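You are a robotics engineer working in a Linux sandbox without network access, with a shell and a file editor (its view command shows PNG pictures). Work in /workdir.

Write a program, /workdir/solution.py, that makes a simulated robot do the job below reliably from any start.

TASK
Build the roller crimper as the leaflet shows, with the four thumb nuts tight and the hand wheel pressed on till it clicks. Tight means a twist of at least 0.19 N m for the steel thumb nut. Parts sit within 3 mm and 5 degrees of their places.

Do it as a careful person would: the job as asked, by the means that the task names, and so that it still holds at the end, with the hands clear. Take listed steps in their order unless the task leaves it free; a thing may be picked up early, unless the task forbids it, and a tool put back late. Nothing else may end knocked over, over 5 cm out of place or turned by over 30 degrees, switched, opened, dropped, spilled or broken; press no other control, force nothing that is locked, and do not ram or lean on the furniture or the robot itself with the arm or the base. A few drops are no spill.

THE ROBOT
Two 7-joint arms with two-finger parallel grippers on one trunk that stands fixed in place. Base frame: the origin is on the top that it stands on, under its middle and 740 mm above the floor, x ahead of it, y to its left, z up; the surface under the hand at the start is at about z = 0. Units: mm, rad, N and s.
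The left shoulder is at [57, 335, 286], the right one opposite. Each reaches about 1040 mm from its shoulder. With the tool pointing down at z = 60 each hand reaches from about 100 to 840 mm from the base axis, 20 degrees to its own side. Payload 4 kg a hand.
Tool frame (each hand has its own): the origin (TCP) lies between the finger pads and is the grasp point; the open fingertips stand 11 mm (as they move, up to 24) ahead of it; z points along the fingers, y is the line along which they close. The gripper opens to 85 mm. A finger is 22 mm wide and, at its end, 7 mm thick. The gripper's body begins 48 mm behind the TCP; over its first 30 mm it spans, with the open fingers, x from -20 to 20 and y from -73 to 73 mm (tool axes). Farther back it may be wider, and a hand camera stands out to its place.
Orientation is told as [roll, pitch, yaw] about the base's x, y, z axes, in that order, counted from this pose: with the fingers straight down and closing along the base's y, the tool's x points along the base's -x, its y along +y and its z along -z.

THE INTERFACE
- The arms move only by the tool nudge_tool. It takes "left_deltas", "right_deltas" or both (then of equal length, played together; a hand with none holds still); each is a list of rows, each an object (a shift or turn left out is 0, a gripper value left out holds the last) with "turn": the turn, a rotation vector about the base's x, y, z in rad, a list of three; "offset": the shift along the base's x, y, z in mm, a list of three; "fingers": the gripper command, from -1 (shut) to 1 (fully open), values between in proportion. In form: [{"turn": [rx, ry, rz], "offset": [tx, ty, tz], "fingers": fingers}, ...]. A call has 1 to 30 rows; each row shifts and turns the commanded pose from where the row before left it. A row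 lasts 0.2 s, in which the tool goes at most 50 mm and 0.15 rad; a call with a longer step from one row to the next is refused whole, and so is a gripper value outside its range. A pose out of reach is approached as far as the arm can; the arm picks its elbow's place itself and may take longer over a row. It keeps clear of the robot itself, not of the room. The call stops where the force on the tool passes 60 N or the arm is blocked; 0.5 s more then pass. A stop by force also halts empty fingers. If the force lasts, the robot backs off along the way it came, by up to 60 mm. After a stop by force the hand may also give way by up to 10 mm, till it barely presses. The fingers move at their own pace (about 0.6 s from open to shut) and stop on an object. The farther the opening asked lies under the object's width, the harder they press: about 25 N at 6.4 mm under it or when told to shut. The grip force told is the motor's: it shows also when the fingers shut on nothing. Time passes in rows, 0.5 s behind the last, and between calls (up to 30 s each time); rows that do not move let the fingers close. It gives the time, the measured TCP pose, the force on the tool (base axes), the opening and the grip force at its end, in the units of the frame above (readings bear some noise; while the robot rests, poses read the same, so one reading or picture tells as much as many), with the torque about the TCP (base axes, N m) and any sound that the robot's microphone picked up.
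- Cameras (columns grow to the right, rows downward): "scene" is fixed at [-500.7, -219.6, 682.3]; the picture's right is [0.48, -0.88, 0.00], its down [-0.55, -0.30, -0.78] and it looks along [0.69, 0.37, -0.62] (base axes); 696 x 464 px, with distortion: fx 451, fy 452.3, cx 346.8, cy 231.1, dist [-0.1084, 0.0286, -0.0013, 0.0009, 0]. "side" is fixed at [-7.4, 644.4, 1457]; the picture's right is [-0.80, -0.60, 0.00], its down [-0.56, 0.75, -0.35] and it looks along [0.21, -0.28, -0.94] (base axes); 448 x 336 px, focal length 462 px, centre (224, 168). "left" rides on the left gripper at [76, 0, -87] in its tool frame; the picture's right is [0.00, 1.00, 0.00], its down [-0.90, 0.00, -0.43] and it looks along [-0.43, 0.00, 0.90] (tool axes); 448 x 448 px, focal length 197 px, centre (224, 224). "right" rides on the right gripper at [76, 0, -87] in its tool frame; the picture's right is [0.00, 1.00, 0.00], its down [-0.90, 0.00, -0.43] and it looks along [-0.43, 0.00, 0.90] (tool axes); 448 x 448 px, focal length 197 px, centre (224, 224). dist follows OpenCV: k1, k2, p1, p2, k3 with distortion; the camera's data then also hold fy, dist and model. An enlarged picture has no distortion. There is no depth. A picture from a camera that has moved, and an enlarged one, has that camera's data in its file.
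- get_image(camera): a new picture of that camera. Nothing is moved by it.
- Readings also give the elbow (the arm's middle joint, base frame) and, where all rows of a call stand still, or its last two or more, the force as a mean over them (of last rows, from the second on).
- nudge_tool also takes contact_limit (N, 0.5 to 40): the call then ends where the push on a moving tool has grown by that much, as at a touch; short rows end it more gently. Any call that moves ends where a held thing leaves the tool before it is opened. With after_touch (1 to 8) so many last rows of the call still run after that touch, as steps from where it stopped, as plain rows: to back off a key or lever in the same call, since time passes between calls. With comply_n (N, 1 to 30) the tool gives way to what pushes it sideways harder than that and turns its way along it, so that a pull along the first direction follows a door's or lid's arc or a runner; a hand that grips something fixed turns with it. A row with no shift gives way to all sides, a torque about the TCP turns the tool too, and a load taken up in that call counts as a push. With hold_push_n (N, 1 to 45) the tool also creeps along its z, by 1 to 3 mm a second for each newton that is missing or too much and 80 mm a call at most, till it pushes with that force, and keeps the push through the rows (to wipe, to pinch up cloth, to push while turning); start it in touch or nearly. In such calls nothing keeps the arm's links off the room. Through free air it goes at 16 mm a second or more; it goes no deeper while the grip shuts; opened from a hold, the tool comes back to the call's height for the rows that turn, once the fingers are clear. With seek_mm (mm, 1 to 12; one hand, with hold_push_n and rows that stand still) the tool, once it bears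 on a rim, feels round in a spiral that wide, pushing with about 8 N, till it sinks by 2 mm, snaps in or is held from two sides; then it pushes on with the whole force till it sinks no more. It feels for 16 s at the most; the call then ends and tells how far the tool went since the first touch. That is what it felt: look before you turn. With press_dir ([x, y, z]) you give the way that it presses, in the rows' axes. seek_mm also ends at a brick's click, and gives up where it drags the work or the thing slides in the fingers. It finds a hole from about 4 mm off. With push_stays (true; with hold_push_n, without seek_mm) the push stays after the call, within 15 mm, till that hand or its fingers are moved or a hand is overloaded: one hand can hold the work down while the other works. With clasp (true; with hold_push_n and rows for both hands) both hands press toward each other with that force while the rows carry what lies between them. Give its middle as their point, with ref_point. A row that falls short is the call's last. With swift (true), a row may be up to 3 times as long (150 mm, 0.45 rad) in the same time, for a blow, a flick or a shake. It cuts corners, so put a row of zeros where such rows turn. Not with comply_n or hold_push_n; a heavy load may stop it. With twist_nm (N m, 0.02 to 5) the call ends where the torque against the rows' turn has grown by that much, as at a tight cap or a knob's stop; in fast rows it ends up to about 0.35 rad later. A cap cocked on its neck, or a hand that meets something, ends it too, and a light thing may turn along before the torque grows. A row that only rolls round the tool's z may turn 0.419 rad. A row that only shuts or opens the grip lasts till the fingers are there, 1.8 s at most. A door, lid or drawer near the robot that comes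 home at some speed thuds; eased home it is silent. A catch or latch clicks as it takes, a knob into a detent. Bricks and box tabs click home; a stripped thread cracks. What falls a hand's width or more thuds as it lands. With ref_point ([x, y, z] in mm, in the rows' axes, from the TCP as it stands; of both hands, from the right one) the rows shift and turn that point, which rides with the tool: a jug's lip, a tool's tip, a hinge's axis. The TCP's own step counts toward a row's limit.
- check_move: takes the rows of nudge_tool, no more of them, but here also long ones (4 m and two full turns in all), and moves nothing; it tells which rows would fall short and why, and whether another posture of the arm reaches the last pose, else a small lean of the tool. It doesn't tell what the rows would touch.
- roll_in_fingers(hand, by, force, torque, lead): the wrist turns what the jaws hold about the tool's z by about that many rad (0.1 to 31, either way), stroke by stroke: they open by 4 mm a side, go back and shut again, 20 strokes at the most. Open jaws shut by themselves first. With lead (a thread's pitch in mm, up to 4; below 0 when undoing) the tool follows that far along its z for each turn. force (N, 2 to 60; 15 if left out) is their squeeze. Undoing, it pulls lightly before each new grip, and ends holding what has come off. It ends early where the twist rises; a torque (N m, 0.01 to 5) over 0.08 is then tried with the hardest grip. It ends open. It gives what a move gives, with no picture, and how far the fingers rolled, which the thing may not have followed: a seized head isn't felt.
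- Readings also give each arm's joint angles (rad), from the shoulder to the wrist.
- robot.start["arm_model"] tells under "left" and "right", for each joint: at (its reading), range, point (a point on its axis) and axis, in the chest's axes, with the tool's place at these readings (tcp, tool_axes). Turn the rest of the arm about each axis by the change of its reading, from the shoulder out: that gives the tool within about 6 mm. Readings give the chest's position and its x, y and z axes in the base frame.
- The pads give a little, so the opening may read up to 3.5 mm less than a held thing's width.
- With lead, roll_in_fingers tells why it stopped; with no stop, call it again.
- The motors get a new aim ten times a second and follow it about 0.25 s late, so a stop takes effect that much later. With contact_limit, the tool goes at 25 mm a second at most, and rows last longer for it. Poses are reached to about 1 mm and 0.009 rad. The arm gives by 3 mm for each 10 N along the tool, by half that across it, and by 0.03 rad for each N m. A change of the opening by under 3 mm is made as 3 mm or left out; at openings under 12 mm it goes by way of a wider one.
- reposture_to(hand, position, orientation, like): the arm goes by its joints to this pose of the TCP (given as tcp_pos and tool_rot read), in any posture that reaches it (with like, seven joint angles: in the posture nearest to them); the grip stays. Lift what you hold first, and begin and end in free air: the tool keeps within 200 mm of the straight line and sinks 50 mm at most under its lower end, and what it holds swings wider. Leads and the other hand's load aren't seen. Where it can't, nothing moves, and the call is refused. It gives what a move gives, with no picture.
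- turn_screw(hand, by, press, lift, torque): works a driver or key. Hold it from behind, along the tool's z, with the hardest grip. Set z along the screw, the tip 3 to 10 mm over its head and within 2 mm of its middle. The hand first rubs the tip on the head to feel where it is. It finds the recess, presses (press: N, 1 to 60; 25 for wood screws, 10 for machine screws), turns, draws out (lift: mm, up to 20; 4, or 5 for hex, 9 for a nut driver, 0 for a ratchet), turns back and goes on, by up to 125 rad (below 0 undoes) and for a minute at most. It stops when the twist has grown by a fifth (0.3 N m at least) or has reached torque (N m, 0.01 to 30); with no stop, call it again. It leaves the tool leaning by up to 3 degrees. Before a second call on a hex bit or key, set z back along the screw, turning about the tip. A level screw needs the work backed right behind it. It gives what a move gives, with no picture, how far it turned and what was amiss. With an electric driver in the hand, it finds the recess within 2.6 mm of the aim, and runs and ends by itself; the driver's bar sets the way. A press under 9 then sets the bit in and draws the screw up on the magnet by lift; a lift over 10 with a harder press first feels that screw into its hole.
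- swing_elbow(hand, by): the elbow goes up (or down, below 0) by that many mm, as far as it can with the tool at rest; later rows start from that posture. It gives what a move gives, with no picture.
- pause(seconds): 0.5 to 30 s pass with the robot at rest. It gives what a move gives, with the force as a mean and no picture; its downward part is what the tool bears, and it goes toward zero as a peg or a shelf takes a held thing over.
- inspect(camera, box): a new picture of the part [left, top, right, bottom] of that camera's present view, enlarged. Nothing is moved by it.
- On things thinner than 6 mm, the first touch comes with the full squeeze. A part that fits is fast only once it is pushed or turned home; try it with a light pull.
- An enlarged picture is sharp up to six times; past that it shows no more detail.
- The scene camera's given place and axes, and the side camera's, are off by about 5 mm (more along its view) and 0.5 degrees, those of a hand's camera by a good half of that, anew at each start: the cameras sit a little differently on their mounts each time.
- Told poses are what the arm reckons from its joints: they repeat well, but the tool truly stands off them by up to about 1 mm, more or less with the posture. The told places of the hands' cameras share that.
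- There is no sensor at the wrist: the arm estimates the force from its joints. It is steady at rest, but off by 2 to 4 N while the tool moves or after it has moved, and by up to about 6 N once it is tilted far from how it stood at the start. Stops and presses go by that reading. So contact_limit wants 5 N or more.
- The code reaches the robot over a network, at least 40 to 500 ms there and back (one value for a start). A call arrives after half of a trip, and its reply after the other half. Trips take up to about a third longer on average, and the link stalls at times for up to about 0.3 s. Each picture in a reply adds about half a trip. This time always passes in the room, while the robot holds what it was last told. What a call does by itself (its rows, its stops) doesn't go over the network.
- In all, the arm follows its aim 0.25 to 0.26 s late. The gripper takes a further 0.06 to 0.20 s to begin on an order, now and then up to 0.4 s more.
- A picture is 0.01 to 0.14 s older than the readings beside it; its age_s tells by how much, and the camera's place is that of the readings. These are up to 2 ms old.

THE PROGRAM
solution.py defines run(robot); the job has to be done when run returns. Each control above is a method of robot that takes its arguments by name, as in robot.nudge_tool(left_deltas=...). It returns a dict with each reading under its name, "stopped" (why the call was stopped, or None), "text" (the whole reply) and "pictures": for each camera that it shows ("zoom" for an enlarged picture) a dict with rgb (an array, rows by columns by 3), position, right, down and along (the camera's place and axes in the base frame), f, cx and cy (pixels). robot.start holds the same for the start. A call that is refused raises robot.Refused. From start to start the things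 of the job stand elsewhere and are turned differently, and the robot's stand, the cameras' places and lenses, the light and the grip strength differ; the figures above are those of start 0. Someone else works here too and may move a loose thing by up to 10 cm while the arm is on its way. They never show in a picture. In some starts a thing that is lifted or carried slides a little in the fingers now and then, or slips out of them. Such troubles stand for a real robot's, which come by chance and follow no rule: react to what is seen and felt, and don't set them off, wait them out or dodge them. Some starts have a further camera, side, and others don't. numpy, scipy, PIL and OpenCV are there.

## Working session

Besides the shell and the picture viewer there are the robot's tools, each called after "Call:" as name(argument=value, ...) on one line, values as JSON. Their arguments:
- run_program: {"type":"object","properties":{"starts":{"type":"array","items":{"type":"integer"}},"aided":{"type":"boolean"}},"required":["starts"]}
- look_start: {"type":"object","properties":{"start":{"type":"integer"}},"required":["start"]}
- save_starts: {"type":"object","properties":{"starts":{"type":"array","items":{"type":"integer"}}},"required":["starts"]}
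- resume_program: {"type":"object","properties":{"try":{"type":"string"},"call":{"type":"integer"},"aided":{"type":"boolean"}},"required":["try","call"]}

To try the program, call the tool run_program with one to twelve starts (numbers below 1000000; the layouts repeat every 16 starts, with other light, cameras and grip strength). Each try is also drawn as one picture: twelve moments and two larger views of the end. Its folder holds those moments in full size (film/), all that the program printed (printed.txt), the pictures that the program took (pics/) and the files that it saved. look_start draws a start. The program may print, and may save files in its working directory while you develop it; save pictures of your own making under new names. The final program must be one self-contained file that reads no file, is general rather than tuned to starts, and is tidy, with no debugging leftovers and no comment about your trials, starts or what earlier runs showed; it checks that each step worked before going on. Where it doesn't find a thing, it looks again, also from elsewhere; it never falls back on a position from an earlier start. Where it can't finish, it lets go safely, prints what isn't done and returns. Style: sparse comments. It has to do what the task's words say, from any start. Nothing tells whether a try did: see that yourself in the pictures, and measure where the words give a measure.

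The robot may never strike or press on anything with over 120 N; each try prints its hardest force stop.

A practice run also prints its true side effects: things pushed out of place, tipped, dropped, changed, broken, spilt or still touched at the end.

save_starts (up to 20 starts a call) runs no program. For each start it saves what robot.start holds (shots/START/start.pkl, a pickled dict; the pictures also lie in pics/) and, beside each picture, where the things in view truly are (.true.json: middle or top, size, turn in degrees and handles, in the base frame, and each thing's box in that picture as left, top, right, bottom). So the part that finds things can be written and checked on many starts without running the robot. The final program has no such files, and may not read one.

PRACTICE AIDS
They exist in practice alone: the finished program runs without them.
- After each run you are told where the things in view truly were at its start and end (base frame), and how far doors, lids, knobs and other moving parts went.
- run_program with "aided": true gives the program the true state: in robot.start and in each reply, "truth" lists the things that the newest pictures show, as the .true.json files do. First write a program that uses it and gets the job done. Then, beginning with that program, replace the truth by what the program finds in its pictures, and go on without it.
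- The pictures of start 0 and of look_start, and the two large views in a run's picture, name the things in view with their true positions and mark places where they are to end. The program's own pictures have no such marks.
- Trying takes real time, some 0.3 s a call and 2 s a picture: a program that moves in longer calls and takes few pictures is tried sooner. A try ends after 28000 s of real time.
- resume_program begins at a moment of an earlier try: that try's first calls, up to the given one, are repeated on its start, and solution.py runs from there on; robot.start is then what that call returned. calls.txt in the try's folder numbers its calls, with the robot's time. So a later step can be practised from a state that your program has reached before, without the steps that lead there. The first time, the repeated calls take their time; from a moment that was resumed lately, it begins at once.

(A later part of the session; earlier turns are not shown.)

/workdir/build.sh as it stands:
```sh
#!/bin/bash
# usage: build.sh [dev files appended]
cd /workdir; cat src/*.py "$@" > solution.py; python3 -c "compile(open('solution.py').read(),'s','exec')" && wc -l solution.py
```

```bash
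cd /workdir && cat src/65_survey.py; cat tmp/dbg.py tmp/x5.py tmp/x6.py tmp/x10.py
```

```text
# ---------------------------------------------------------------- keeping track of the parts

SURE = .6
RIM = 30  # Searches leave out this strip along the table's edges at first, as walls and floor mimic parts.


def strain(side, T):
    """How awkward a tool pose is for the arm; infinite out of reach."""
    q = joints(side, T)
    if not in_reach(q) or q[5] < .2:
        return np.inf
    return .2 * abs(q[6]) + 2 * max(abs(q[6]) - 1.5, 0) + 3 * max(q[3] - 2.25, .7 - q[3], 0) + max(abs(q[4]) - 1, 0)


class Survey(Bench):
    """Knows where the loose parts lie, and finds those that have gone astray."""
    rim = RIM

    @cached_property
    def cells(self):
        (x0, y0), (x1, y1) = self.edges
        cells = carry(self.plate, grid(np.arange(x0, x1, 25), np.arange(y0, y1, 25), [PLATE_TOP + 5]))
        return cells[self.on_table(cells)]

    def on_table(self, points, beside=()):
        local = carry(inv(self.plate), points)
        low, high = self.edges
        inside = ((local[:, :2] > low + self.rim / 1.5) & (local[:, :2] < high - self.rim)).all(1)
        inside[inside] = distance([*self.fixtures, *beside], points[inside] * [1, 1, 0]) > 3
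        return inside

    def vacant(self, kind):
        return [seat for seat in SEATS[kind] if not any(
            part.kind is kind and gap(part.pose, self.plate @ seat)[0] < 5 for part in self.fitted)]

    def note(self, view):
        """Adds what the view shows to the list of loose parts; what is seen from afar counts only as a hint."""
        found = [Part(kind, T, score * np.interp(norm(T[:3, 3] - view.eye), (450, 800), (1, SURE)))
                 for kind in SEATS
                 for score, T in sightings(view, kind, lambda points: self.on_table(points, moved(self.plate, [SLAB])))]
        kept = []
        for part in sorted(self.loose + found, key=lambda part: -part.score):
            apart = [gap(part.pose, other.pose)[0] for other in kept if other.kind is part.kind]
            if len(apart) < part.kind.count and not any(map(part.overlaps, kept)) and \
                    (part.score > SURE or min(apart, default=99) > 45):
                kept.append(part)
        self.loose = kept

    def around(self, point, radius):
        return np.exp(-(norm((self.cells - point)[:, :2], axis=1) / radius) ** 2)

    def tour(self, interest, count=16):
        """Views of the table's cells, those of most interest first."""
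        scenery, lookouts = self.scenery(), []
        for arm, azimuth, radius, roll in itertools.product(self.arms, np.arange(-2.8, 2.9, .4), (260, 400, 540),
                                                            (-1.2, 0, 1.2)):
            T = perch(arm.side, azimuth, radius, 230, roll)
            if self.room(arm, [T], 85, scenery) > 30:
                local = carry(inv(T @ LENS), self.cells)
                seen = (np.abs(local[:, :2]).max(1) < 1.02 * local[:, 2]) & (local[:, 2] < 450)
                blind = self.fixtures + self.built()[len(PEGS):] + moved(T, fingers(85))
                seen[seen] = ~hidden(blind, (T @ LENS)[:3, 3], self.cells[seen], 12)
                lookouts.append((arm, T, seen))
        while count and lookouts:
            gains = [interest @ seen / (1500 + gap(T, arm.pose)[0]) for arm, T, seen in lookouts]
            arm, T, seen = lookouts.pop(int(np.argmax(gains)))
            view = self.way(arm, T, alone=True) and self.look_from(arm, T)
            if view:
                yield view
                interest, count = np.where(seen, .15 * interest, interest), count - 1

    def take_stock(self):
        """Looks round until every part has been seen well."""
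        hints = sum(4 * self.around(part.pose[:3, 3], 60) for part in self.loose if part.score <= SURE)
        tour = self.tour(self.around(self.plate[:3, 3], 600) + hints)
        while sum(part.score > SURE for part in self.loose) < sum(kind.count for kind in SEATS):
            view = next(tour, None)
            if view is None:
                break
            self.note(view)
            trace(self, 'stock', view, None, None, [p.kind.name[:5] for p in self.loose if p.score <= SURE], len(self.loose))  #dbg

    def evidence(self, view, kind):
        """One for pixels that have this kind's colour and no known look-alike, minus one for the bare ground."""
        if kind.colour in ('steel', 'white', 'black'):
            alike, known = (PLAIN, DRIVE, NUT, DOUBLE, LOWER, WHEEL), moved(self.plate, PEGS)
        elif kind.colour in ('yellow', 'gold', 'wood'):
            alike = (DRIVE, TABLE, BUSH)
            known = moved(self.plate, MARKS) + ([] if kind is DRIVE else self.stands()[1:])
        else:
            alike, known = (kind, WHEEL), []
        parts = [part for part in self.fitted + self.loose if part.score > SURE]
        known += [solid for part in parts if part.kind in alike for solid in part.solids()]
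        paint = view.colours['steel' if kind is DOUBLE else kind.colour] * view.free_of(known)
        bare = np.maximum(view.colours['table'], view.colours['green'])
        bare *= view.free_of([solid for part in parts for solid in part.solids()])
        low, high = self.edges
        beyond = view.free_of(moved(self.plate, [box((*(low + high) / 2, 10), (*(high - low - self.rim) / 2, 10))]))
        return (paint - bare * (1 - paint)) * view.clear * (1 - beyond)

    def patches(self, view, kind):
        """Lines of sight to the patches of colour that could be a stray part of this kind."""
        scale = view.scale(view.on_level(view.size[None] / 2, 0)[0])
        small, wide = (np.ones((int(mm * scale) + 2 | 1,) * 2, np.uint8) for mm in (1.5, .1 * kind.size[0]))
        mask = (self.evidence(view, kind) > .5).astype(np.uint8)
        mask = cv2.morphologyEx(cv2.morphologyEx(mask, cv2.MORPH_OPEN, small), cv2.MORPH_CLOSE, wide)
        stats, middles = (a[1:] for a in cv2.connectedComponentsWithStats(mask)[2:])
        points, rays = view.on_level(middles, kind.rest), []
        for (_, _, w, h, area), point, ray, on in zip(stats, points, view.rays(middles), self.on_table(points)):
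            scale = view.scale(point)
            if on and area > max(.15 * kind.size[0] * min(kind.size) * scale ** 2, 10) and \
                    max(w, h) / scale < 2 * norm(kind.size) + 60:
                rays.append((view.eye, ray))
        return rays

    def vantages(self, kind, point):
        """An arm and up to three poses from which its camera sees what lies round a point from different sides."""
        scenery, choices = self.scenery(), []
        blind = [solid for solid in scenery if distance([solid], point[None])[0] > 3]
        core = point + grid((-8, 8), (-8, 8), [8])
        rim = hull_points(rod(point, point + EZ, 20 + .6 * kind.size[0]))[::2]
        sights = unit(np.array([(0, -.35, 1), (0, -.8, 1), (.5, -.2, 1), (-.5, -.2, 1), (0, 0, 1)]))
        for arm in self.arms:
            options, chosen, total = [], [], 0
            for azimuth, tilt, sight, more in itertools.product(CLOCK, (0, .35, -.35), sights, (0, 80)):
                back = carry(LENS, (225 + .4 * kind.size[0] + more) * sight)
                T = shift(*point) @ turn(azimuth * EZ) @ DOWN @ turn(tilt * EY) @ shift(*-back)
                cost, eye = strain(arm.side, T) + 3 * abs(tilt) + more / 80, (T @ LENS)[:3, 3]
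                if cost < np.inf and T[2, 3] > 100 and self.room(arm, [T], 85, scenery) > 28:
                    local = carry(inv(T @ LENS), rim)
                    lost = hidden(moved(T, fingers(85)), eye, rim) | (np.abs(local[:, :2]).max(1) > 1.1 * local[:, 2])
                    cost += 10 * hidden(blind, eye, core).mean() + 10 * lost.mean()
                    options.append((cost, T, unit(eye - point)))
            for _ in range(12):
                if options and len(chosen) < 3:
                    costs = [cost + sum(.4 * gap(T, S)[1] + 14 * max(.75 - norm(way - other), 0) for S, other in chosen)
                             for cost, T, way in options]
                    _, T, way = options.pop(int(np.argmin(costs)))
                    if self.way(arm, T, alone=True):
                        chosen, total = chosen + [(T, way)], total + min(costs) - 30
            choices.append((total + norm(arm.pose[:3, 3] - point) / 300, arm, [T for T, _ in chosen]))
        _, arm, poses = min(choices, key=lambda choice: choice[0])
        return arm, sorted(poses, key=lambda T: abs(joints(arm.side, T)[6] - arm.q[6]))

    def examine(self, kind, ray, height, source):
        """Looks from several sides at what lies on a line of sight; gives the part that fits it best, or None."""
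        points, views = at_height(ray, np.arange(3., 140, 2)), []
        belief = -.004 * np.abs(points[:, 2] - height)
        arm, poses = self.vantages(kind, at_height(ray, height))
        for view in filter(None, (self.look_from(arm, T) for T in poses)):
            belief += view.sample(cv2.GaussianBlur(self.evidence(view, kind), (0, 0), 3), view.project(points))
            point = points[belief.argmax()]
            trace(self, 'wide', view, None, None, point, belief.max())  #dbg
            if views and belief.max() < -.3:
                return None
            if kind.size[0] < 100:
                view = self.look(arm, [rod(point - 15 * EZ, point + 15 * EZ, 22 + .8 * kind.size[0])])
            views.append(view)
        if len(views) < 2:
            return None
        snapshot(self, kind, views, point, source)  #dbg
        return self.sort_out(kind, views, point, source)

    def identify(self, kind, views, point, source, former=None):
        evidence = [self.evidence(view, kind) for view in views]
        for view in views:
            view.hide(self.built())
        ground = [TABLETOP, *moved(self.plate, [SLAB])] + [solid for part in self.fitted for solid in part.solids()]
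        part = locate(views, evidence, kind, point, ground, source, former)
        if kind in (WHEEL, DRIVE) and sum(pointing(view, kind, part.pose) for view in views) < 0:
            part.pose = part.pose @ turn(np.pi * EZ)
        for view in views:  #dbg
            trace(self, 'examine', view, kind, part.pose, kind.name, part.score, part.info, part.pose[:3, 3], part.pose[2, :3], 'askew' * part.askew)  #dbg
        return part

    def review(self, things, views, point):
        """Finds anew those of these things that lie near a point, where a falling part may have pushed them."""
        near = [thing for thing in things if thing.kind.size[0] > 100 and norm(thing.pose[:3, 3] - point) < 200]
        for thing in near:
            thing.score = .5
        for thing in near:
            found = self.identify(thing.kind, views, thing.pose[:3, 3], point, thing)
            if found.score > .5:
                thing.pose, thing.askew, thing.score = found.pose, found.askew, .9

    def sort_out(self, kind, views, point, source):
        """The stray part that the views show; after a long one's fall its neighbours are looked over as well."""
        if kind.size[0] > 100:
            self.review([part for part in self.loose if part.kind is not kind], views, point)
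        part = self.identify(kind, views, point, source)
        if kind.size[0] > 100 and part.score > .4:
            for view in views:
                view.hide(part.solids())
            self.review(self.cradles.values(), views, point)
        return part

    def suspects(self, kind, place):
        """Lines of sight along which a stray part may lie, each with its likely height."""
        def overviews():
            yield self.look(min(self.arms, key=lambda arm: norm(arm.pose[:3, 3] - place)))
            yield from itertools.islice(tour, 3)
            yield self.view('scene', self.robot.get_image(camera='scene')['pictures']['scene'])
            yield from tour

        def remoteness(ray):
            return norm((at_height(ray, kind.rest) - place)[:2])

        for seat in self.vacant(kind):
            point = carry(self.plate, seat[:3, 3])
            if norm((point - place)[:2]) < 20 and place[2] > point[2] - 5:
                yield (point, EZ), point[2]
        tour, far = self.tour(.02 + self.around(place, 150)), []
        for i, view in enumerate(overviews()):
            far += self.patches(view, kind)
            trace(self, 'overview', view, None, None, [at_height(ray, kind.rest)[:2].round().tolist() for ray in far])  #dbg
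            near = sorted((ray for ray in far if remoteness(ray) < 150 * (i + 1)), key=remoteness)
            far = [ray for ray in far if remoteness(ray) >= 150 * (i + 1)]
            yield from ((ray, kind.rest) for ray in near)

    def hunt(self, kind, place):
        """Finds a stray part however it lies, looking first round the place where it was last."""
        found, tried, enough = [], [], .5 if kind.form == 'roller' else SURE
        for ray, height in self.suspects(kind, place):
            point = at_height(ray, height)
            if sum(norm(point - other) < 20 + .2 * kind.size[0] for other in tried) < 2:
                tried.append(point)
                part = self.examine(kind, ray, height, place)
                if part and part.score > .4 and (part.score < SURE or norm((part.pose[:3, 3] - point)[:2]) > 70):
                    part = self.examine(kind, (part.pose[:3, 3], EZ), part.pose[2, 3], place) or part
                found += filter(None, [part])
                if len(tried) > 11 or any(part.score > enough for part in found):
                    break
        best = max(found, key=lambda part: part.score, default=None)
        if not best or best.score < .35:
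            raise Lost(f'the {kind.name} is not found')
        best.score = 1. if best.score > enough else .5
        # A part that has come to rest at the far wall shows where that wall really is.
        back = max(carry(inv(self.plate), hull_points(solid))[:, 1].max() for solid in best.solids())
        if back > self.edges[1, 1] - RIM:
            self.walls[:1] = moved(self.plate, [wall(max(back + 1, self.edges[1, 1] - RIM / 2))])
        self.loose = [part for part in self.loose
                      if not (part.overlaps(best) and (part.kind is kind or part.score < SURE))] + [best]


import pickle, time
np.set_printoptions(suppress=True, precision=2, linewidth=170)
LOG = []
def tell(arm, tag):
    r = arm.reply
    print('  ', tag, r['time_s'], 'err', (arm.pose[:3,3]-arm.aim[:3,3]).round(1), (1000*rotvec(arm.pose@inv(arm.aim))).round(), 'z', arm.pose[2,3], 'F', arm.force, 'w', arm.width, (r['stopped'] or '')[:110], [l for l in r['text'].split('\n') if not l.startswith(('left', 'right', 'chest', 'time', 'stopped'))] or '')
def trace(b, tag, v, kind, T, *info):
    print('  ', tag, len(LOG), *[np.round(i, 2) if not isinstance(i, (str, list)) else i for i in info])
    png = None if LOG and getattr(v, 'logged', None) is not None else cv2.imencode('.png', v.rgb.astype(np.uint8))[1].tobytes()
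    if png: v.logged = len(LOG)
    LOG.append(dict(tag=tag, kind=kind and kind.name, T=T, info=info, png=png, src=v.logged, view=dict(told=v.told, pose=v.pose, f=v.f, centre=v.centre, bulge=v.bulge, size=v.size, table=v.table, blind=list(v.blind))))
def dump(b):
    pickle.dump(LOG, open('log.pkl', 'wb'))
def state(b):
    return dict(plate=b.plate, edges=b.edges, fixtures=list(b.fixtures), walls=b.walls, perches=b.perches, cradles={k.name: pk(s) for k, s in b.cradles.items()}, tints=b.tints,
        arms=[(a.mount, a.part and pk(a.part), a.grasp, a.span, a.aim) for a in b.arms], lead=b.lead, mishaps=list(b.tried),
        loose=[pk(p) for p in b.loose], fitted=[pk(p) for p in b.fitted])
def pk(p): return p.kind.name, p.pose, p.score, p.askew
def unpk(t): return Part({k.name: k for k in [*SEATS, CRADLE, SADDLE]}[t[0]], *t[1:])
def restore(b, s):
    K = {k.name: k for k in SEATS}
    b.plate, b.edges, b.fixtures, b.walls, b.tints = s['plate'], s['edges'], s['fixtures'], s['walls'], s['tints']
    b.loose, b.fitted = ([unpk(t) for t in s[key]] for key in ('loose', 'fitted'))
    for a, (m, n, g, w, aim) in zip(b.arms, s['arms']):
        a.mount, a.part, a.grasp, a.span, a.aim = m, n and (Part(K[n], np.eye(4)) if isinstance(n, str) else unpk(n)), g, w, aim
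    b.cradles = {K[n]: unpk(c) if isinstance(c[0], str) else Part(SADDLE if 'wheel' in n else CRADLE, CRADLE.laid(c[0], 0, EZ)) for n, c in s.get('cradles', {}).items()}; b.perches = s['perches']; b.lead = s.get('lead'); b.tried = s.get('mishaps', [])
class Counted:
    def __init__(self, robot, n=0): self.robot, self.n, self.start, self.Refused = robot, n, robot.start, robot.Refused
    def __getattr__(self, name):
        def call(**k):
            self.n += 1
            return getattr(self.robot, name)(**k)
        return call
STATES = {}
def mark(b, tag):
    STATES[b.robot.n] = state(b); pickle.dump(STATES, open('states.pkl', 'wb')); print('##', tag, 'call', b.robot.n, 't', max(a.reply['time_s'] for a in b.arms))
CASES = []
def snapshot(b, kind, views, point, source):
    CASES.append(dict(kind=kind.name, state=state(b), point=point, source=source, truth=None, at=len(LOG),
        views=[dict(png=cv2.imencode('.png', v.rgb.astype(np.uint8))[1].tobytes(), told=v.told, pose=v.pose, f=v.f, centre=v.centre, bulge=v.bulge, size=v.size, table=v.table, blind=list(v.blind)) for v in views]))
    pickle.dump(CASES, open('cases.pkl', 'wb'))


def logged(b, work):
    import contextlib, traceback
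    with open('log.txt', 'w', buffering=1) as f, contextlib.redirect_stdout(f):
        try: work(); print('DONE')
        except Exception as e: traceback.print_exc(file=f); print('FAILED', repr(e))
    dump(b)
    L = open('log.txt').read().split('\n')
    print('\n'.join([l[:90] for l in L if l.startswith('Trying')][:4] + L[-2:-1]))
def run(robot):
    b = Job(Counted(robot))
    logged(b, lambda: (b.prepare(), [b.step(k) for k in SEATS], b.finish()))


def run(robot):
    b = Job(Counted(robot, CALL)); restore(b, STATE)
    logged(b, lambda: ([b.step(k) for k in SEATS], b.finish()))


def run(robot):
    b = Job(Counted(robot, CALL)); restore(b, STATE)
    arm = b.arms[0]
    real = arm.read
    def read(reply):
        real(reply)
        print('      r', reply['time_s'], arm.pose[:3,3], arm.pose[:3,2], arm.q, arm.width, [l[:300] for l in reply['text'].split('\n') if not l.startswith(('left', 'right', 'chest', 'time'))])
    arm.read = read
    class Enough(Exception): pass
    n = [0]; use = arm.use
    def counted(c, **k):
        use(c, **k); n[0] += c == 'roll_in_fingers'
        if n[0] > 2: raise Enough
    arm.use = counted
    logged(b, lambda: b.advance(NUT))
```

```bash
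cd /workdir; grep -n "thumb nut call" runs/062_start248/log.txt; awk '/## thumb nut call 299/{f=1} f{print; n++} n>60{exit}' runs/062_start248/log.txt | cut -c1-220
```

```text
149:## thumb nut call 261 t 583.3
164:## thumb nut call 299 t 942.5
204:## thumb nut call 380 t 1191.8
252:## thumb nut call 466 t 1361.5
294:## thumb nut call 542 t 1501.8
336:## thumb nut call 618 t 1641.2
351:## thumb nut call 650 t 1969.2
362:## thumb nut call 682 t 2260.5
## thumb nut call 299 t 942.5
plan thumb nut left [ 149. -296.    7.] 2.08 0.3 47.0 lift True [ 2.  1. 22.]
   fitted 68 0.69 0.78 [-0.53  3.25  0.  ]
   shut 975.3 err [ 0.5 -0.5  1. ] [-2. -0. -2.] z 29.6 F [ 1.  -0.3 -0.4] w 24.9  
   in hand 69 0.6 [1.24 0.76 0.22] [-9.19 -1.71 -0.  ]
   slid 70 0.6 [1.46 0.78 0.36] [-11.83  -4.36  -0.  ]
   plate 71 0.99 [-0.38 -0.88] [-4.36]
   insert 0.0 0.0 left [0.64 0.21 6.32] 989.9 err [0. 0. 0.] [-0. -0. -0.] z 145.7 F [1.7 1.  3.4] w 24.9  
   rolled 9.3 of 4.1 q [-1.33  0.98 -0.08  0.81  0.07  1.6  -1.05] 0.3 the grip shut on nothing
   rolled 9.3 of 4.1 q [-1.33  0.98 -0.08  0.81  0.07  1.6  -1.05] 0.3 the jaws are shut, and hold nothing
   rolled 9.3 of 4.1 q [-1.33  0.98 -0.08  0.81  0.08  1.6  -1.04] 0.3 the jaws are shut, and hold nothing
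   rolled 9.3 of 4.1 q [-1.33  0.98 -0.08  0.81  0.08  1.6  -1.04] 0.3 the jaws are shut, and hold nothing
   rolled 9.3 of 4.1 q [-1.33  0.98 -0.08  0.81  0.08  1.6  -1.04] 0.3 the jaws are shut, and hold nothing
   rolled 9.3 of 4.1 q [-1.33  0.98 -0.08  0.81  0.08  1.6  -1.04] 0.45 the jaws are shut, and hold nothing
   rolled 9.3 of 4.1 q [-1.33  0.98 -0.08  0.81  0.08  1.6  -1.04] 0.25 the jaws are shut, and hold nothing
   rolled 9.3 of 4.1 q [-1.33  0.98 -0.08  0.81  0.08  1.6  -1.04] 0.3 the jaws are shut, and hold nothing
   rolled 9.3 of 4.1 q [-1.33  0.98 -0.08  0.81  0.08  1.6  -1.04] 0.3 the jaws are shut, and hold nothing
   rolled 9.3 of 4.1 q [-1.33  0.98 -0.08  0.81  0.08  1.6  -1.04] 0.3 the jaws are shut, and hold nothing
   rolled 9.3 of 4.1 q [-1.33  0.98 -0.08  0.81  0.08  1.6  -1.04] 0.3 the jaws are shut, and hold nothing
   rolled 9.3 of 4.1 q [-1.33  0.98 -0.08  0.81  0.08  1.6  -1.04] 0.3 the jaws are shut, and hold nothing
   rolled 9.3 of 4.1 q [-1.33  0.98 -0.08  0.81  0.08  1.6  -1.04] 0.3 the jaws are shut, and hold nothing
   rolled 9.3 of 4.1 q [-1.33  0.98 -0.08  0.81  0.08  1.6  -1.04] 0.45 the jaws are shut, and hold nothing
   rolled 9.3 of 4.1 q [-1.33  0.98 -0.08  0.81  0.08  1.6  -1.04] 0.25 the jaws are shut, and hold nothing
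   rolled 9.3 of 4.1 q [-1.33  0.98 -0.08  0.81  0.08  1.6  -1.04] 0.3 the jaws are shut, and hold nothing
   rolled 9.3 of 4.1 q [-1.33  0.98 -0.08  0.81  0.08  1.6  -1.04] 0.3 the jaws are shut, and hold nothing
   rolled 9.3 of 4.1 q [-1.33  0.98 -0.08  0.81  0.08  1.6  -1.04] 0.3 the jaws are shut, and hold nothing
   rolled 9.3 of 4.1 q [-1.33  0.98 -0.08  0.81  0.08  1.6  -1.04] 0.3 the jaws are shut, and hold nothing
   rolled 9.3 of 4.1 q [-1.33  0.98 -0.08  0.81  0.08  1.6  -1.04] 0.3 the jaws are shut, and hold nothing
   rolled 9.3 of 4.1 q [-1.33  0.98 -0.08  0.81  0.08  1.6  -1.04] 0.3 the jaws are shut, and hold nothing
   rolled 9.3 of 4.1 q [-1.33  0.98 -0.08  0.81  0.08  1.6  -1.04] 0.45 the jaws are shut, and hold nothing
   rolled 9.3 of 4.1 q [-1.33  0.98 -0.08  0.81  0.08  1.6  -1.04] 0.25 the jaws are shut, and hold nothing
   rolled 9.3 of 4.1 q [-1.33  0.98 -0.08  0.81  0.08  1.6  -1.04] 0.3 the jaws are shut, and hold nothing
   rolled 9.3 of 4.1 q [-1.33  0.98 -0.08  0.81  0.08  1.6  -1.04] 0.3 the jaws are shut, and hold nothing
   rolled 9.3 of 4.1 q [-1.33  0.98 -0.08  0.81  0.08  1.6  -1.04] 0.3 the jaws are shut, and hold nothing
   rolled 9.3 of 4.1 q [-1.33  0.98 -0.08  0.81  0.08  1.6  -1.04] 0.3 the jaws are shut, and hold nothing
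   rolled 9.3 of 4.1 q [-1.33  0.98 -0.08  0.81  0.08  1.6  -1.04] 0.3 the jaws are shut, and hold nothing
   rolled 9.3 of 4.1 q [-1.33  0.98 -0.08  0.81  0.08  1.6  -1.04] 0.3 the jaws are shut, and hold nothing
   rolled 9.3 of 4.1 q [-1.33  0.98 -0.08  0.81  0.08  1.6  -1.04] 0.45 the jaws are shut, and hold nothing
   rolled 9.3 of 4.1 q [-1.33  0.98 -0.08  0.81  0.08  1.6  -1.04] 0.25 the jaws are shut, and hold nothing
Trying again: a thumb nut does not come tight.
## thumb nut call 380 t 1191.8
   wide 72 [ 194.17 -222.69  139.  ] 0.74
   wide 73 [ 194.17 -222.69  139.  ] 1.41
   wide 74 [ 194.17 -222.69  139.  ] 1.41
   examine 75 thumb nut 0.6 [0.71 0.29 0.29] [ 192.92 -221.98  121.58] [0. 0. 1.] askew
   examine 76 thumb nut 0.6 [0.71 0.29 0.29] [ 192.92 -221.98  121.58] [0. 0. 1.] askew
   examine 77 thumb nut 0.6 [0.71 0.29 0.29] [ 192.92 -221.98  121.58] [0. 0. 1.] askew
   wide 78 [ 192.92 -221.98  139.  ] 0.63
   wide 79 [ 192.92 -221.98  139.  ] 0.63
   wide 80 [ 192.92 -221.98  139.  ] 1.5
   examine 81 thumb nut 0.64 [0.77 0.24 0.24] [ 193.05 -221.87  121.14] [ 0.02 -0.    1.  ] askew
   examine 82 thumb nut 0.64 [0.77 0.24 0.24] [ 193.05 -221.87  121.14] [ 0.02 -0.    1.  ] askew
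   examine 83 thumb nut 0.64 [0.77 0.24 0.24] [ 193.05 -221.87  121.14] [ 0.02 -0.    1.  ] askew
claim [-0.82 -1.12  4.14]
   plate 84 1.0 [-0.48 -1.  ] [-4.91]
   rolled 0.0 of 4.1 q [-1.17  0.73 -0.31  1.21  0.22  1.23  1.12] 0.3 the jaws are shut, and hold nothing
   rolled 0.0 of 4.1 q [-1.17  0.73 -0.31  1.21  0.22  1.23  1.12] 0.3 the jaws are shut, and hold nothing
   rolled 0.0 of 4.1 q [-1.17  0.73 -0.31  1.21  0.22  1.23  1.12] 0.3 the jaws are shut, and hold nothing
   rolled 0.0 of 4.1 q [-1.17  0.73 -0.31  1.21  0.22  1.23  1.12] 0.3 the jaws are shut, and hold nothing
   rolled 0.0 of 4.1 q [-1.17  0.73 -0.31  1.21  0.22  1.23  1.12] 0.3 the jaws are shut, and hold nothing
   rolled 0.0 of 4.1 q [-1.17  0.73 -0.31  1.21  0.22  1.23  1.12] 0.3 the jaws are shut, and hold nothing
```

```bash
cd /workdir && cat runs/063*/log.txt | cut -c1-330 | tail -40; cat tmp/t32.py; cat tmp/t30.py
```

```text
      r 985.0 [ 195.7 -225.6  164.3] [-0.07  0.29 -0.96] [-1.2   1.03 -0.43  0.74  0.32  1.72 -0.18] 24.9 []
   in hand 1 0.58 [0.99 0.81 0.55] [-2.01 -1.3  -0.  ]
   slid 2 0.58 [1.19 0.85 0.69] [-2.25 -3.23 -0.  ]
   plate 3 0.99 [-0.23 -0.66] [-4.39]
      r 987.5 [ 192.1 -224.6  153.4] [-0.07  0.28 -0.96] [-1.19  1.04 -0.47  0.77  0.35  1.69 -0.2 ] 24.9 []
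      r 989.8 [ 193.  -224.8  145.2] [-0.07  0.28 -0.96] [-1.18  1.05 -0.47  0.78  0.35  1.67 -0.2 ] 24.9 []
   insert 0.0 0.0 left [0.79 0.16 6.44] 989.8 err [0. 0. 0.] [-0.  0.  0.] z 145.2 F [2.5 2.3 3.8] w 24.9  
      r 991.5 [ 192.9 -224.7  145.1] [-0.07  0.28 -0.96] [-1.18  1.05 -0.47  0.78  0.35  1.67 -0.2 ] 34.8 []
      r 993.0 [ 192.1 -223.6  142.4] [-0.03  0.25 -0.97] [-1.17  1.01 -0.51  0.89  0.41  1.58  0.01] 34.8 []
      r 1042.7 [ 193.  -226.7  145.3] [-0.04  0.24 -0.97] [-1.28  0.97 -0.19  0.87  0.16  1.56 -0.76] 36.9 ['fingers rolled: 7.505', 'strokes: 5']
      r 1043.8 [ 192.8 -226.6  145.1] [-0.02  0.25 -0.97] [-1.28  0.97 -0.2   0.87  0.17  1.56 -0.73] 36.9 []
      r 1068.7 [ 193.3 -229.2  152.9] [-0.03  0.23 -0.97] [-1.36  0.95  0.03  0.87 -0.01  1.56 -1.61] 0.0 ['fingers rolled: 0.89', 'strokes: 2', 'stopped: the grip shut on nothing']
   rolled 8.4 of 6.3 q [-1.36  0.95  0.03  0.87 -0.01  1.56 -1.61] 0.3 the grip shut on nothing
      r 1070.0 [ 193.  -229.   152.7] [-0.02  0.23 -0.97] [-1.35  0.94  0.01  0.88  0.02  1.54 -1.49] 0.0 []
      r 1072.4 [ 193.  -228.8  152.7] [-0.02  0.23 -0.97] [-1.35  0.94  0.01  0.88  0.02  1.55 -1.49] 0.0 ['fingers rolled: 0.0', 'strokes: 0', 'stopped: the jaws are shut, and hold nothing']
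      r 1073.7 [ 195.6 -225.5  179.6] [-0.02  0.23 -0.97] [-1.35  0.92  0.01  0.85  0.03  1.6  -1.49] 0.0 []
Traceback (most recent call last):
  File "solution.py", line 2297, in logged
    try: work(); print('DONE')
         ~~~~^^
  File "solution.py", line 2321, in <lambda>
    logged(b, lambda: b.advance(NUT))
                      ~~~~~~~~~^^^^^
  File "solution.py", line 2183, in advance
    self.deliver(arm, *way[1:])
    ~~~~~~~~~~~~^^^^^^^^^^^^^^^
  File "solution.py", line 2164, in deliver
    self.tighten(arm, target, (inv(target) @ arm.held)[2, 3])
    ~~~~~~~~~~~~^^^^^^^^^^^^^^^^^^^^^^^^^^^^^^^^^^^^^^^^^^^^^
  File "solution.py", line 2079, in tighten
    if roll(7.5, .3):
       ~~~~^^^^^^^^^
  File "solution.py", line 2071, in roll
    arm.use('roll_in_fingers', by=by, force=20, torque=torque, lead=1)
    ~~~~~~~^^^^^^^^^^^^^^^^^^^^^^^^^^^^^^^^^^^^^^^^^^^^^^^^^^^^^^^^^^^
  File "solution.py", line 2319, in counted
    if n[0] > 2: raise Enough
                 ^^^^^^^^^^^^
<run_path>.run.<locals>.Enough
FAILED Enough()
import time; exec(open('solution.py').read())
class R:
    Refused=Exception
    start=pickle.load(open('shots/0/start.pkl','rb'))
S=pickle.load(open('runs/062_start243/states.pkl','rb'))
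b=Job(R); n=0
for c,s in S.items():
    restore(b,s)
    for arm in b.arms:
        if arm.part and arm.part.kind is LOWER and not arm.part.upright:
            arm.pose=arm.aim
            print(c, arm.side, arm.grasp[:3,3], arm.grasp[2,:3], [tuple(p[2,:3].round(1)) for p in itertools.islice(b.free_places(arm),30)][::6])
for kind in (LOWER,DOUBLE,CAP,TABLE,STOP,BUSH,NUT,WHEEL):
    for up in (EY,-EZ,EX):
        p=Part(kind, kind.laid(shift(300,-300)@turn(np.pi/2*np.cross(up,EZ) if abs(up[2])<.5 else np.pi*EX),0))
        out=[]
        for g,w,cost,use in grasps(p):
            if use!='turn': continue
            T=p.pose@g; G=inv(g); here=spacing([TABLETOP],hand(round(w),corners=True),T)
            ups=[kind.face(-(turn(t*EY)@G)[2,:3]) for t in (0,.6,-.6)]
            best=min(ups,key=kind.turns)
            T2=kind.laid(np.eye(4),0,best)@g
            out.append((round(float(w)),round(float(cost),2),round(float(lean(T)),2),round(float(here),1),kind.turns(p.pose[2,:3])-kind.turns(best),round(float(spacing([TABLETOP],hand(round(w),corners=True),T2)),1)))
        print(kind.name,up,sorted(set(o for o in out if o[3]>.8)))
import sys,time; exec(open('solution.py').read())
class R:
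    Refused=Exception
    start=pickle.load(open('shots/0/start.pkl','rb'))
S=pickle.load(open('runs/060_start239/states.pkl','rb')); print(list(S))
b=Job(R); restore(b,S[55])
print(b.edges, [ (inv(b.plate)@w[0])[:3,3]-[0,w[1][1],0] for w in b.walls[:1]], (inv(b.plate)@b.fixtures[-1][0])[:3,3])
for x,y,yaw in [(688,-120,-94),(700,-120,-90),(715,-120,-90),(725,-120,-90),(700,-100,0),(700,-90,0),(700,-110,45),(700,-110,-45),(715,-200,-90),(715,-200,-70),(640,-80,0),(600,-78,0),(560,100,90),(545,100,90),(535,100,90),(525,100,90),(520,100,60)]:
    p=Part(LOWER, shift(x,y,13)@turn(np.radians(yaw)*EZ))
    if spacing(b.fixtures+b.walls, beads(p.solids()))<0: print(x,y,yaw,'inside'); continue
    keep=list(b.loose); b.loose=[q for q in keep if not q.overlaps(p)]+[p]
    t=time.time(); pl=b.plan(p); b.loose=keep
    print(x,y,yaw, pl and (pl.arm.side, pl.use, round(pl.cost,1), round(pl.span,1), pl.opening, pl.tool[:3,2]), round(time.time()-t,1))
```

```bash
cd /workdir && grep -h "rolled" runs/062_start249/log.txt | cut -c1-200 | head -14; sed -n 149,163p runs/062_start248/log.txt | cut -c1-200;  sed -n 336,375p runs/062_start248/log.txt | cut -c1-200; ls tmp/x*.py; cat tmp/t31.py
```

```text
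   rolled 38.0 of 6.3 q [-0.47  0.51 -0.48  1.87  0.31  0.83  0.61] 0.3 the twist at the wrist rose to the torque asked for
   rolled 39.5 of 6.3 q [-0.17  0.69 -0.99  1.85  0.68  0.99  2.15] 0.45 None
   rolled 39.5 of 6.3 q [-0.35  0.56 -0.67  1.86  0.44  0.88  1.17] 0.25 the twist at the wrist rose to the torque asked for
   rolled 41.7 of 5.7 q [ 0.57  0.54 -1.02  2.09  0.62  0.85  1.88] 0.3 the twist at the wrist rose to the torque asked for
   rolled 43.2 of 5.7 q [ 0.56  0.53 -0.99  2.08  0.59  0.85  2.18] 0.45 None
   rolled 43.2 of 5.7 q [ 0.28  0.39 -0.59  2.09  0.33  0.74  1.03] 0.25 the twist at the wrist rose to the torque asked for
   rolled 38.3 of 5.8 q [ 1.14  1.01 -0.04  0.76  0.04  1.37  1.11] 0.3 the twist at the wrist rose to the torque asked for
   rolled 39.8 of 5.8 q [ 1.24  1.02 -0.35  0.76  0.3   1.4   2.67] 0.45 None
   rolled 39.8 of 5.8 q [ 1.15  1.01 -0.07  0.76  0.06  1.37  1.28] 0.25 the twist at the wrist rose to the torque asked for
   rolled 38.2 of 6.3 q [-0.44  0.57 -0.43  1.75  0.29  0.88  0.64] 0.3 the twist at the wrist rose to the torque asked for
   rolled 39.7 of 6.3 q [-0.16  0.73 -0.93  1.73  0.67  1.03  2.21] 0.45 None
   rolled 40.0 of 6.3 q [-0.33  0.61 -0.61  1.74  0.42  0.92  1.18] 0.25 the twist at the wrist rose to the torque asked for
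## thumb nut call 261 t 583.3
plan thumb nut right [ 436. -364.    7.] 0.81 0.1 47.0 lift True [ 0. -1. 20.]
   fitted 64 0.64 0.88 [ 1.42 -3.56  0.  ]
   shut 609.9 err [-0.2  0.3  1.1] [-6.  0.  4.] z 28.4 F [ 0.2 -1.  -0.1] w 24.9  
   in hand 65 0.63 [-0.68  1.19  0.25] [-2.01 -1.74 -0.  ]
   slid 66 0.61 [-0.64  1.04  0.42] [-4.73 -2.9  -0.  ]
   plate 67 1.0 [ 0.43 -0.07] [-0.02]
   STOP 627.2 err [0. 0. 0.] [-0.  0.  0.] z 144.6 F [ 0.9 -2.9  2.1] w 24.3 stopped in row 7 (right hand): the force on the tool changed by as much as was asked; the commanded pose now l 
   insert 0.0 0.0 left [ 0.21 -0.22  6.47] 627.2 err [0. 0. 0.] [-0.  0.  0.] z 144.6 F [ 0.9 -2.9  2.1] w 24.3 stopped in row 7 (right hand): the force on the tool changed by as much as was asked; th
   rolled 38.7 of 6.4 q [ 1.35  0.39 -0.19  2.    0.1   0.76  1.72] 0.3 the twist at the wrist rose to the torque asked for
   rolled 40.2 of 6.4 q [ 1.49  0.4  -0.37  2.01  0.2   0.77  2.59] 0.45 None
   rolled 41.2 of 6.4 q [ 1.29  0.39 -0.11  2.    0.05  0.76  1.77] 0.25 None
   rolled 45.2 of 6.4 q [ 0.74  0.48  0.64  1.98 -0.39  0.81 -1.38] 0.3 the twist at the wrist rose to the torque asked for
   rolled 46.7 of 6.4 q [ 1.52  0.41 -0.41  2.    0.23  0.78  2.56] 0.45 None
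   rolled 46.7 of 6.4 q [ 1.23  0.39 -0.04  2.    0.03  0.76  1.35] 0.25 the twist at the wrist rose to the torque asked for
## thumb nut call 618 t 1641.2
   wide 99 [ 194.17 -222.69  117.  ] 0.0
   wide 100 [ 194.17 -222.69  139.  ] 0.56
   wide 101 [ 194.17 -222.69  139.  ] 1.42
   examine 102 thumb nut 0.62 [0.74 0.29 0.29] [ 192.95 -222.06  121.18] [-0.01 -0.    1.  ] askew
   examine 103 thumb nut 0.62 [0.74 0.29 0.29] [ 192.95 -222.06  121.18] [-0.01 -0.    1.  ] askew
   examine 104 thumb nut 0.62 [0.74 0.29 0.29] [ 192.95 -222.06  121.18] [-0.01 -0.    1.  ] askew
claim [-0.63 -1.22  4.18]
   plate 105 0.98 [-0.85 -1.09] [-4.64]
   rolled 28.9 of 4.2 q [-1.14  0.79 -0.37  1.29  0.28  1.11  0.49] 0.3 the twist at the wrist rose to the torque asked for
   rolled 30.4 of 4.2 q [-0.92  0.92 -0.86  1.28  0.69  1.24  2.33] 0.45 None
   rolled 31.4 of 4.2 q [-0.97  0.89 -0.75  1.28  0.6   1.2   1.89] 0.25 None
   rolled 38.7 of 4.2 q [-1.03  0.84 -0.61  1.28  0.48  1.16  1.03] 0.3 the twist at the wrist rose to the torque asked for
   rolled 40.2 of 4.2 q [-0.92  0.93 -0.88  1.28  0.71  1.24  2.32] 0.45 None
   rolled 40.2 of 4.2 q [-1.05  0.83 -0.56  1.28  0.44  1.15  1.06] 0.25 the twist at the wrist rose to the torque asked for
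## thumb nut call 650 t 1969.2
plan thumb nut left [  95. -251.    7.] 2.79 0.4 47.0 lift True [ 3.  3. 22.]
   fitted 106 0.67 0.75 [0.23 3.53 0.  ]
   shut 1991.2 err [0.  0.7 1.3] [ 0. -0.  3.] z 30.1 F [0.5 1.5 0.8] w 24.9  
   in hand 107 0.59 [1.03 1.8  0.56] [-0.23 -0.79 -0.  ]
   slid 108 0.61 [1.15 1.91 0.66] [-2.57 -2.84 -0.1 ]
   plate 109 1.0 [-0.01 -1.12] [-7.43]
   insert 0.0 0.0 left [0.14 0.26 6.56] 2005.2 err [0. 0. 0.] [ 0.  0. -0.] z 146.1 F [ 0.9 -0.1  6.2] w 24.9  
   rolled 40.8 of 6.5 q [-0.44  0.48 -0.8   2.04  0.47  0.81  1.06] 0.3 the twist at the wrist rose to the torque asked for
   rolled 42.3 of 6.5 q [-0.26  0.64 -1.13  2.03  0.73  0.94  2.04] 0.45 None
   rolled 42.5 of 6.5 q [-0.46  0.49 -0.79  2.03  0.47  0.82  1.05] 0.25 the twist at the wrist rose to the torque asked for
## thumb nut call 682 t 2260.5
plan thumb nut left [ 159. -420.    7.] 3.71 0.4 47.0 lift True [ 3.  3. 22.]
   fitted 110 0.75 0.77 [ 0.57 -0.71  0.  ]
   shut 2278.6 err [ 0.2  0.3 -0.3] [-6. -6. -0.] z 28.5 F [ 1.3  0.8 -0.3] w 24.9  
   in hand 111 0.59 [1.69 1.79 0.47] [-4.2 -4.7 -0. ]
   slid 112 0.59 [1.85 1.88 0.58] [-6.99 -7.15 -0.25]
   plate 113 0.8 [-0.63 -0.77] [-6.63]
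   insert 0.0 0.0 left [0.34 1.18 6.77] 2291.2 err [0.8 0.5 2.5] [-5.  1.  3.] z 144.8 F [2.4 0.6 3.9] w 24.9  
   rolled 38.2 of 6.7 q [-1.03  0.84 -0.43  1.22  0.34  1.16  0.79] 0.3 the twist at the wrist rose to the torque asked for
   rolled 39.7 of 6.7 q [-0.88  0.94 -0.83  1.21  0.67  1.26  2.36] 0.45 None
   rolled 39.9 of 6.7 q [-0.98  0.86 -0.55  1.22  0.45  1.18  1.26] 0.25 the twist at the wrist rose to the torque asked for
## hand wheel call 713 t 2524.4
plan hand wheel right [ 243. -501.   30.] 6.71 0.1 45.6 lift False [ 0. -1. 15.]
   fitted 114 0.61 0.88 [-0.64  0.55  0.  ]
tmp/x0.py
tmp/x1.py
tmp/x10.py
tmp/x2.py
tmp/x3.py
tmp/x4.py
tmp/x5.py
tmp/x6.py
tmp/x7.py
tmp/x8.py
tmp/x9.py
exec(open('solution.py').read())
class R:
    Refused=Exception
    start=pickle.load(open('shots/0/start.pkl','rb'))
S=pickle.load(open('runs/062_start248/states.pkl','rb')); print(list(S))
for q in ([-1.33,0.98,-0.08,0.81,0.08,1.6,-1.04],[-1.17,0.73,-0.31,1.21,0.22,1.23,1.12],[-1.13,0.74,-0.39,1.21,0.27,1.24,1.08],[-1.14,0.79,-0.37,1.29,0.28,1.11,0.49],[-0.92,0.92,-0.86,1.28,0.69,1.24,2.33],[-1.03,0.84,-0.43,1.22,0.34,1.16,0.79]):
    e,T=chain('left',np.array(q)); print(T[:3,3],T[:3,2],T[:3,0],e)
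b=Job(R)
for c in (299,380,466,542,618,650,682,713):
    restore(b,S[c]); a=b.arms[1]; a.pose=a.aim; q=joints('right',a.aim); a.elbow=chain('right',q)[0]
    out=[]
    for seat in SEATS[NUT][2:]:
        p=carry(b.plate,seat[:3,3])+[0,0,25]
        out.append((p[:2].round(), [round(b.room(b.arms[0],[facing('left',p,r)],35,a.solids())) for r in (-1.3,0,1.3)], [round(b.room_from_shoulder(b.arms[0],[facing('left',p,r)])) for r in (-1.3,0,1.3)]))
    print(c,a.aim[:3,3],q[:4],out)
```

```bash
cd /workdir && ./build.sh tmp/dbg.py && python3 tmp/t31.py
```

```text
2288 solution.py
[25, 44, 61, 92, 110, 129, 161, 178, 195, 211, 227, 243, 261, 299, 380, 466, 542, 618, 650, 682, 713, 733, 760, 797, 806, 815]
[ 188.76 -236.34  152.33] [-0.03  0.24 -0.97] [ 0.94 -0.33 -0.11] [143.34  -9.39 520.2 ]
[ 198.05 -224.59  185.8 ] [ 0. -0. -1.] [-0.86 -0.52 -0.  ] [169.48  71.62 599.37]
[ 196.35 -224.35  185.59] [-0. -0. -1.] [-0.85 -0.52  0.  ] [181.06  73.38 596.55]
[ 191.37 -224.75  133.8 ] [-0.01 -0.   -1.  ] [-0.44 -0.9   0.01] [184.83  58.39 581.98]
[ 196.47 -226.66  129.53] [-0. -0. -1.] [-0.55  0.83 -0.  ] [262.82  63.64 540.73]
[ 247.33 -222.3   129.49] [-0.01  0.01 -1.  ] [-0.64 -0.77 -0.  ] [221.32  61.37 566.67]
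299 [193.7   21.71 178.4 ] [1.2  0.32 0.   1.93] [(array([ 194., -223.]), [-88, -88, -88], [35, 55, 69]), (array([ 244., -223.]), [-104, -104, -104], [70, 108, 110])]
380 [-146.47 -140.87  340.  ] [ 2.4  -0.07  0.    1.82] [(array([ 194., -223.]), [34, 53, 67], [35, 55, 69]), (array([ 244., -223.]), [69, 106, 107], [70, 108, 110])]
466 [-146.47 -140.87  340.  ] [ 2.4  -0.07  0.    1.82] [(array([ 194., -223.]), [34, 53, 67], [35, 55, 69]), (array([ 244., -223.]), [69, 106, 107], [70, 108, 110])]
542 [-146.47 -140.87  340.  ] [ 2.4  -0.07  0.    1.82] [(array([ 194., -223.]), [34, 53, 67], [35, 55, 69]), (array([ 244., -223.]), [69, 106, 107], [70, 108, 110])]
618 [-146.47 -140.87  340.  ] [ 2.4  -0.07  0.    1.82] [(array([ 194., -223.]), [34, 53, 67], [35, 55, 69]), (array([ 244., -223.]), [69, 106, 107], [70, 108, 110])]
650 [-146.47 -140.87  340.  ] [ 2.4  -0.07  0.    1.82] [(array([ 194., -223.]), [34, 53, 67], [35, 55, 69]), (array([ 244., -223.]), [69, 106, 107], [70, 108, 110])]
682 [-146.47 -140.87  340.  ] [ 2.4  -0.07  0.    1.82] [(array([ 194., -223.]), [34, 53, 67], [35, 55, 69]), (array([ 244., -223.]), [69, 106, 107], [70, 108, 110])]
713 [-146.47 -140.87  340.  ] [ 2.4  -0.07  0.    1.82] [(array([ 194., -223.]), [34, 53, 67], [35, 55, 69]), (array([ 244., -223.]), [69, 106, 107], [70, 108, 110])]
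```

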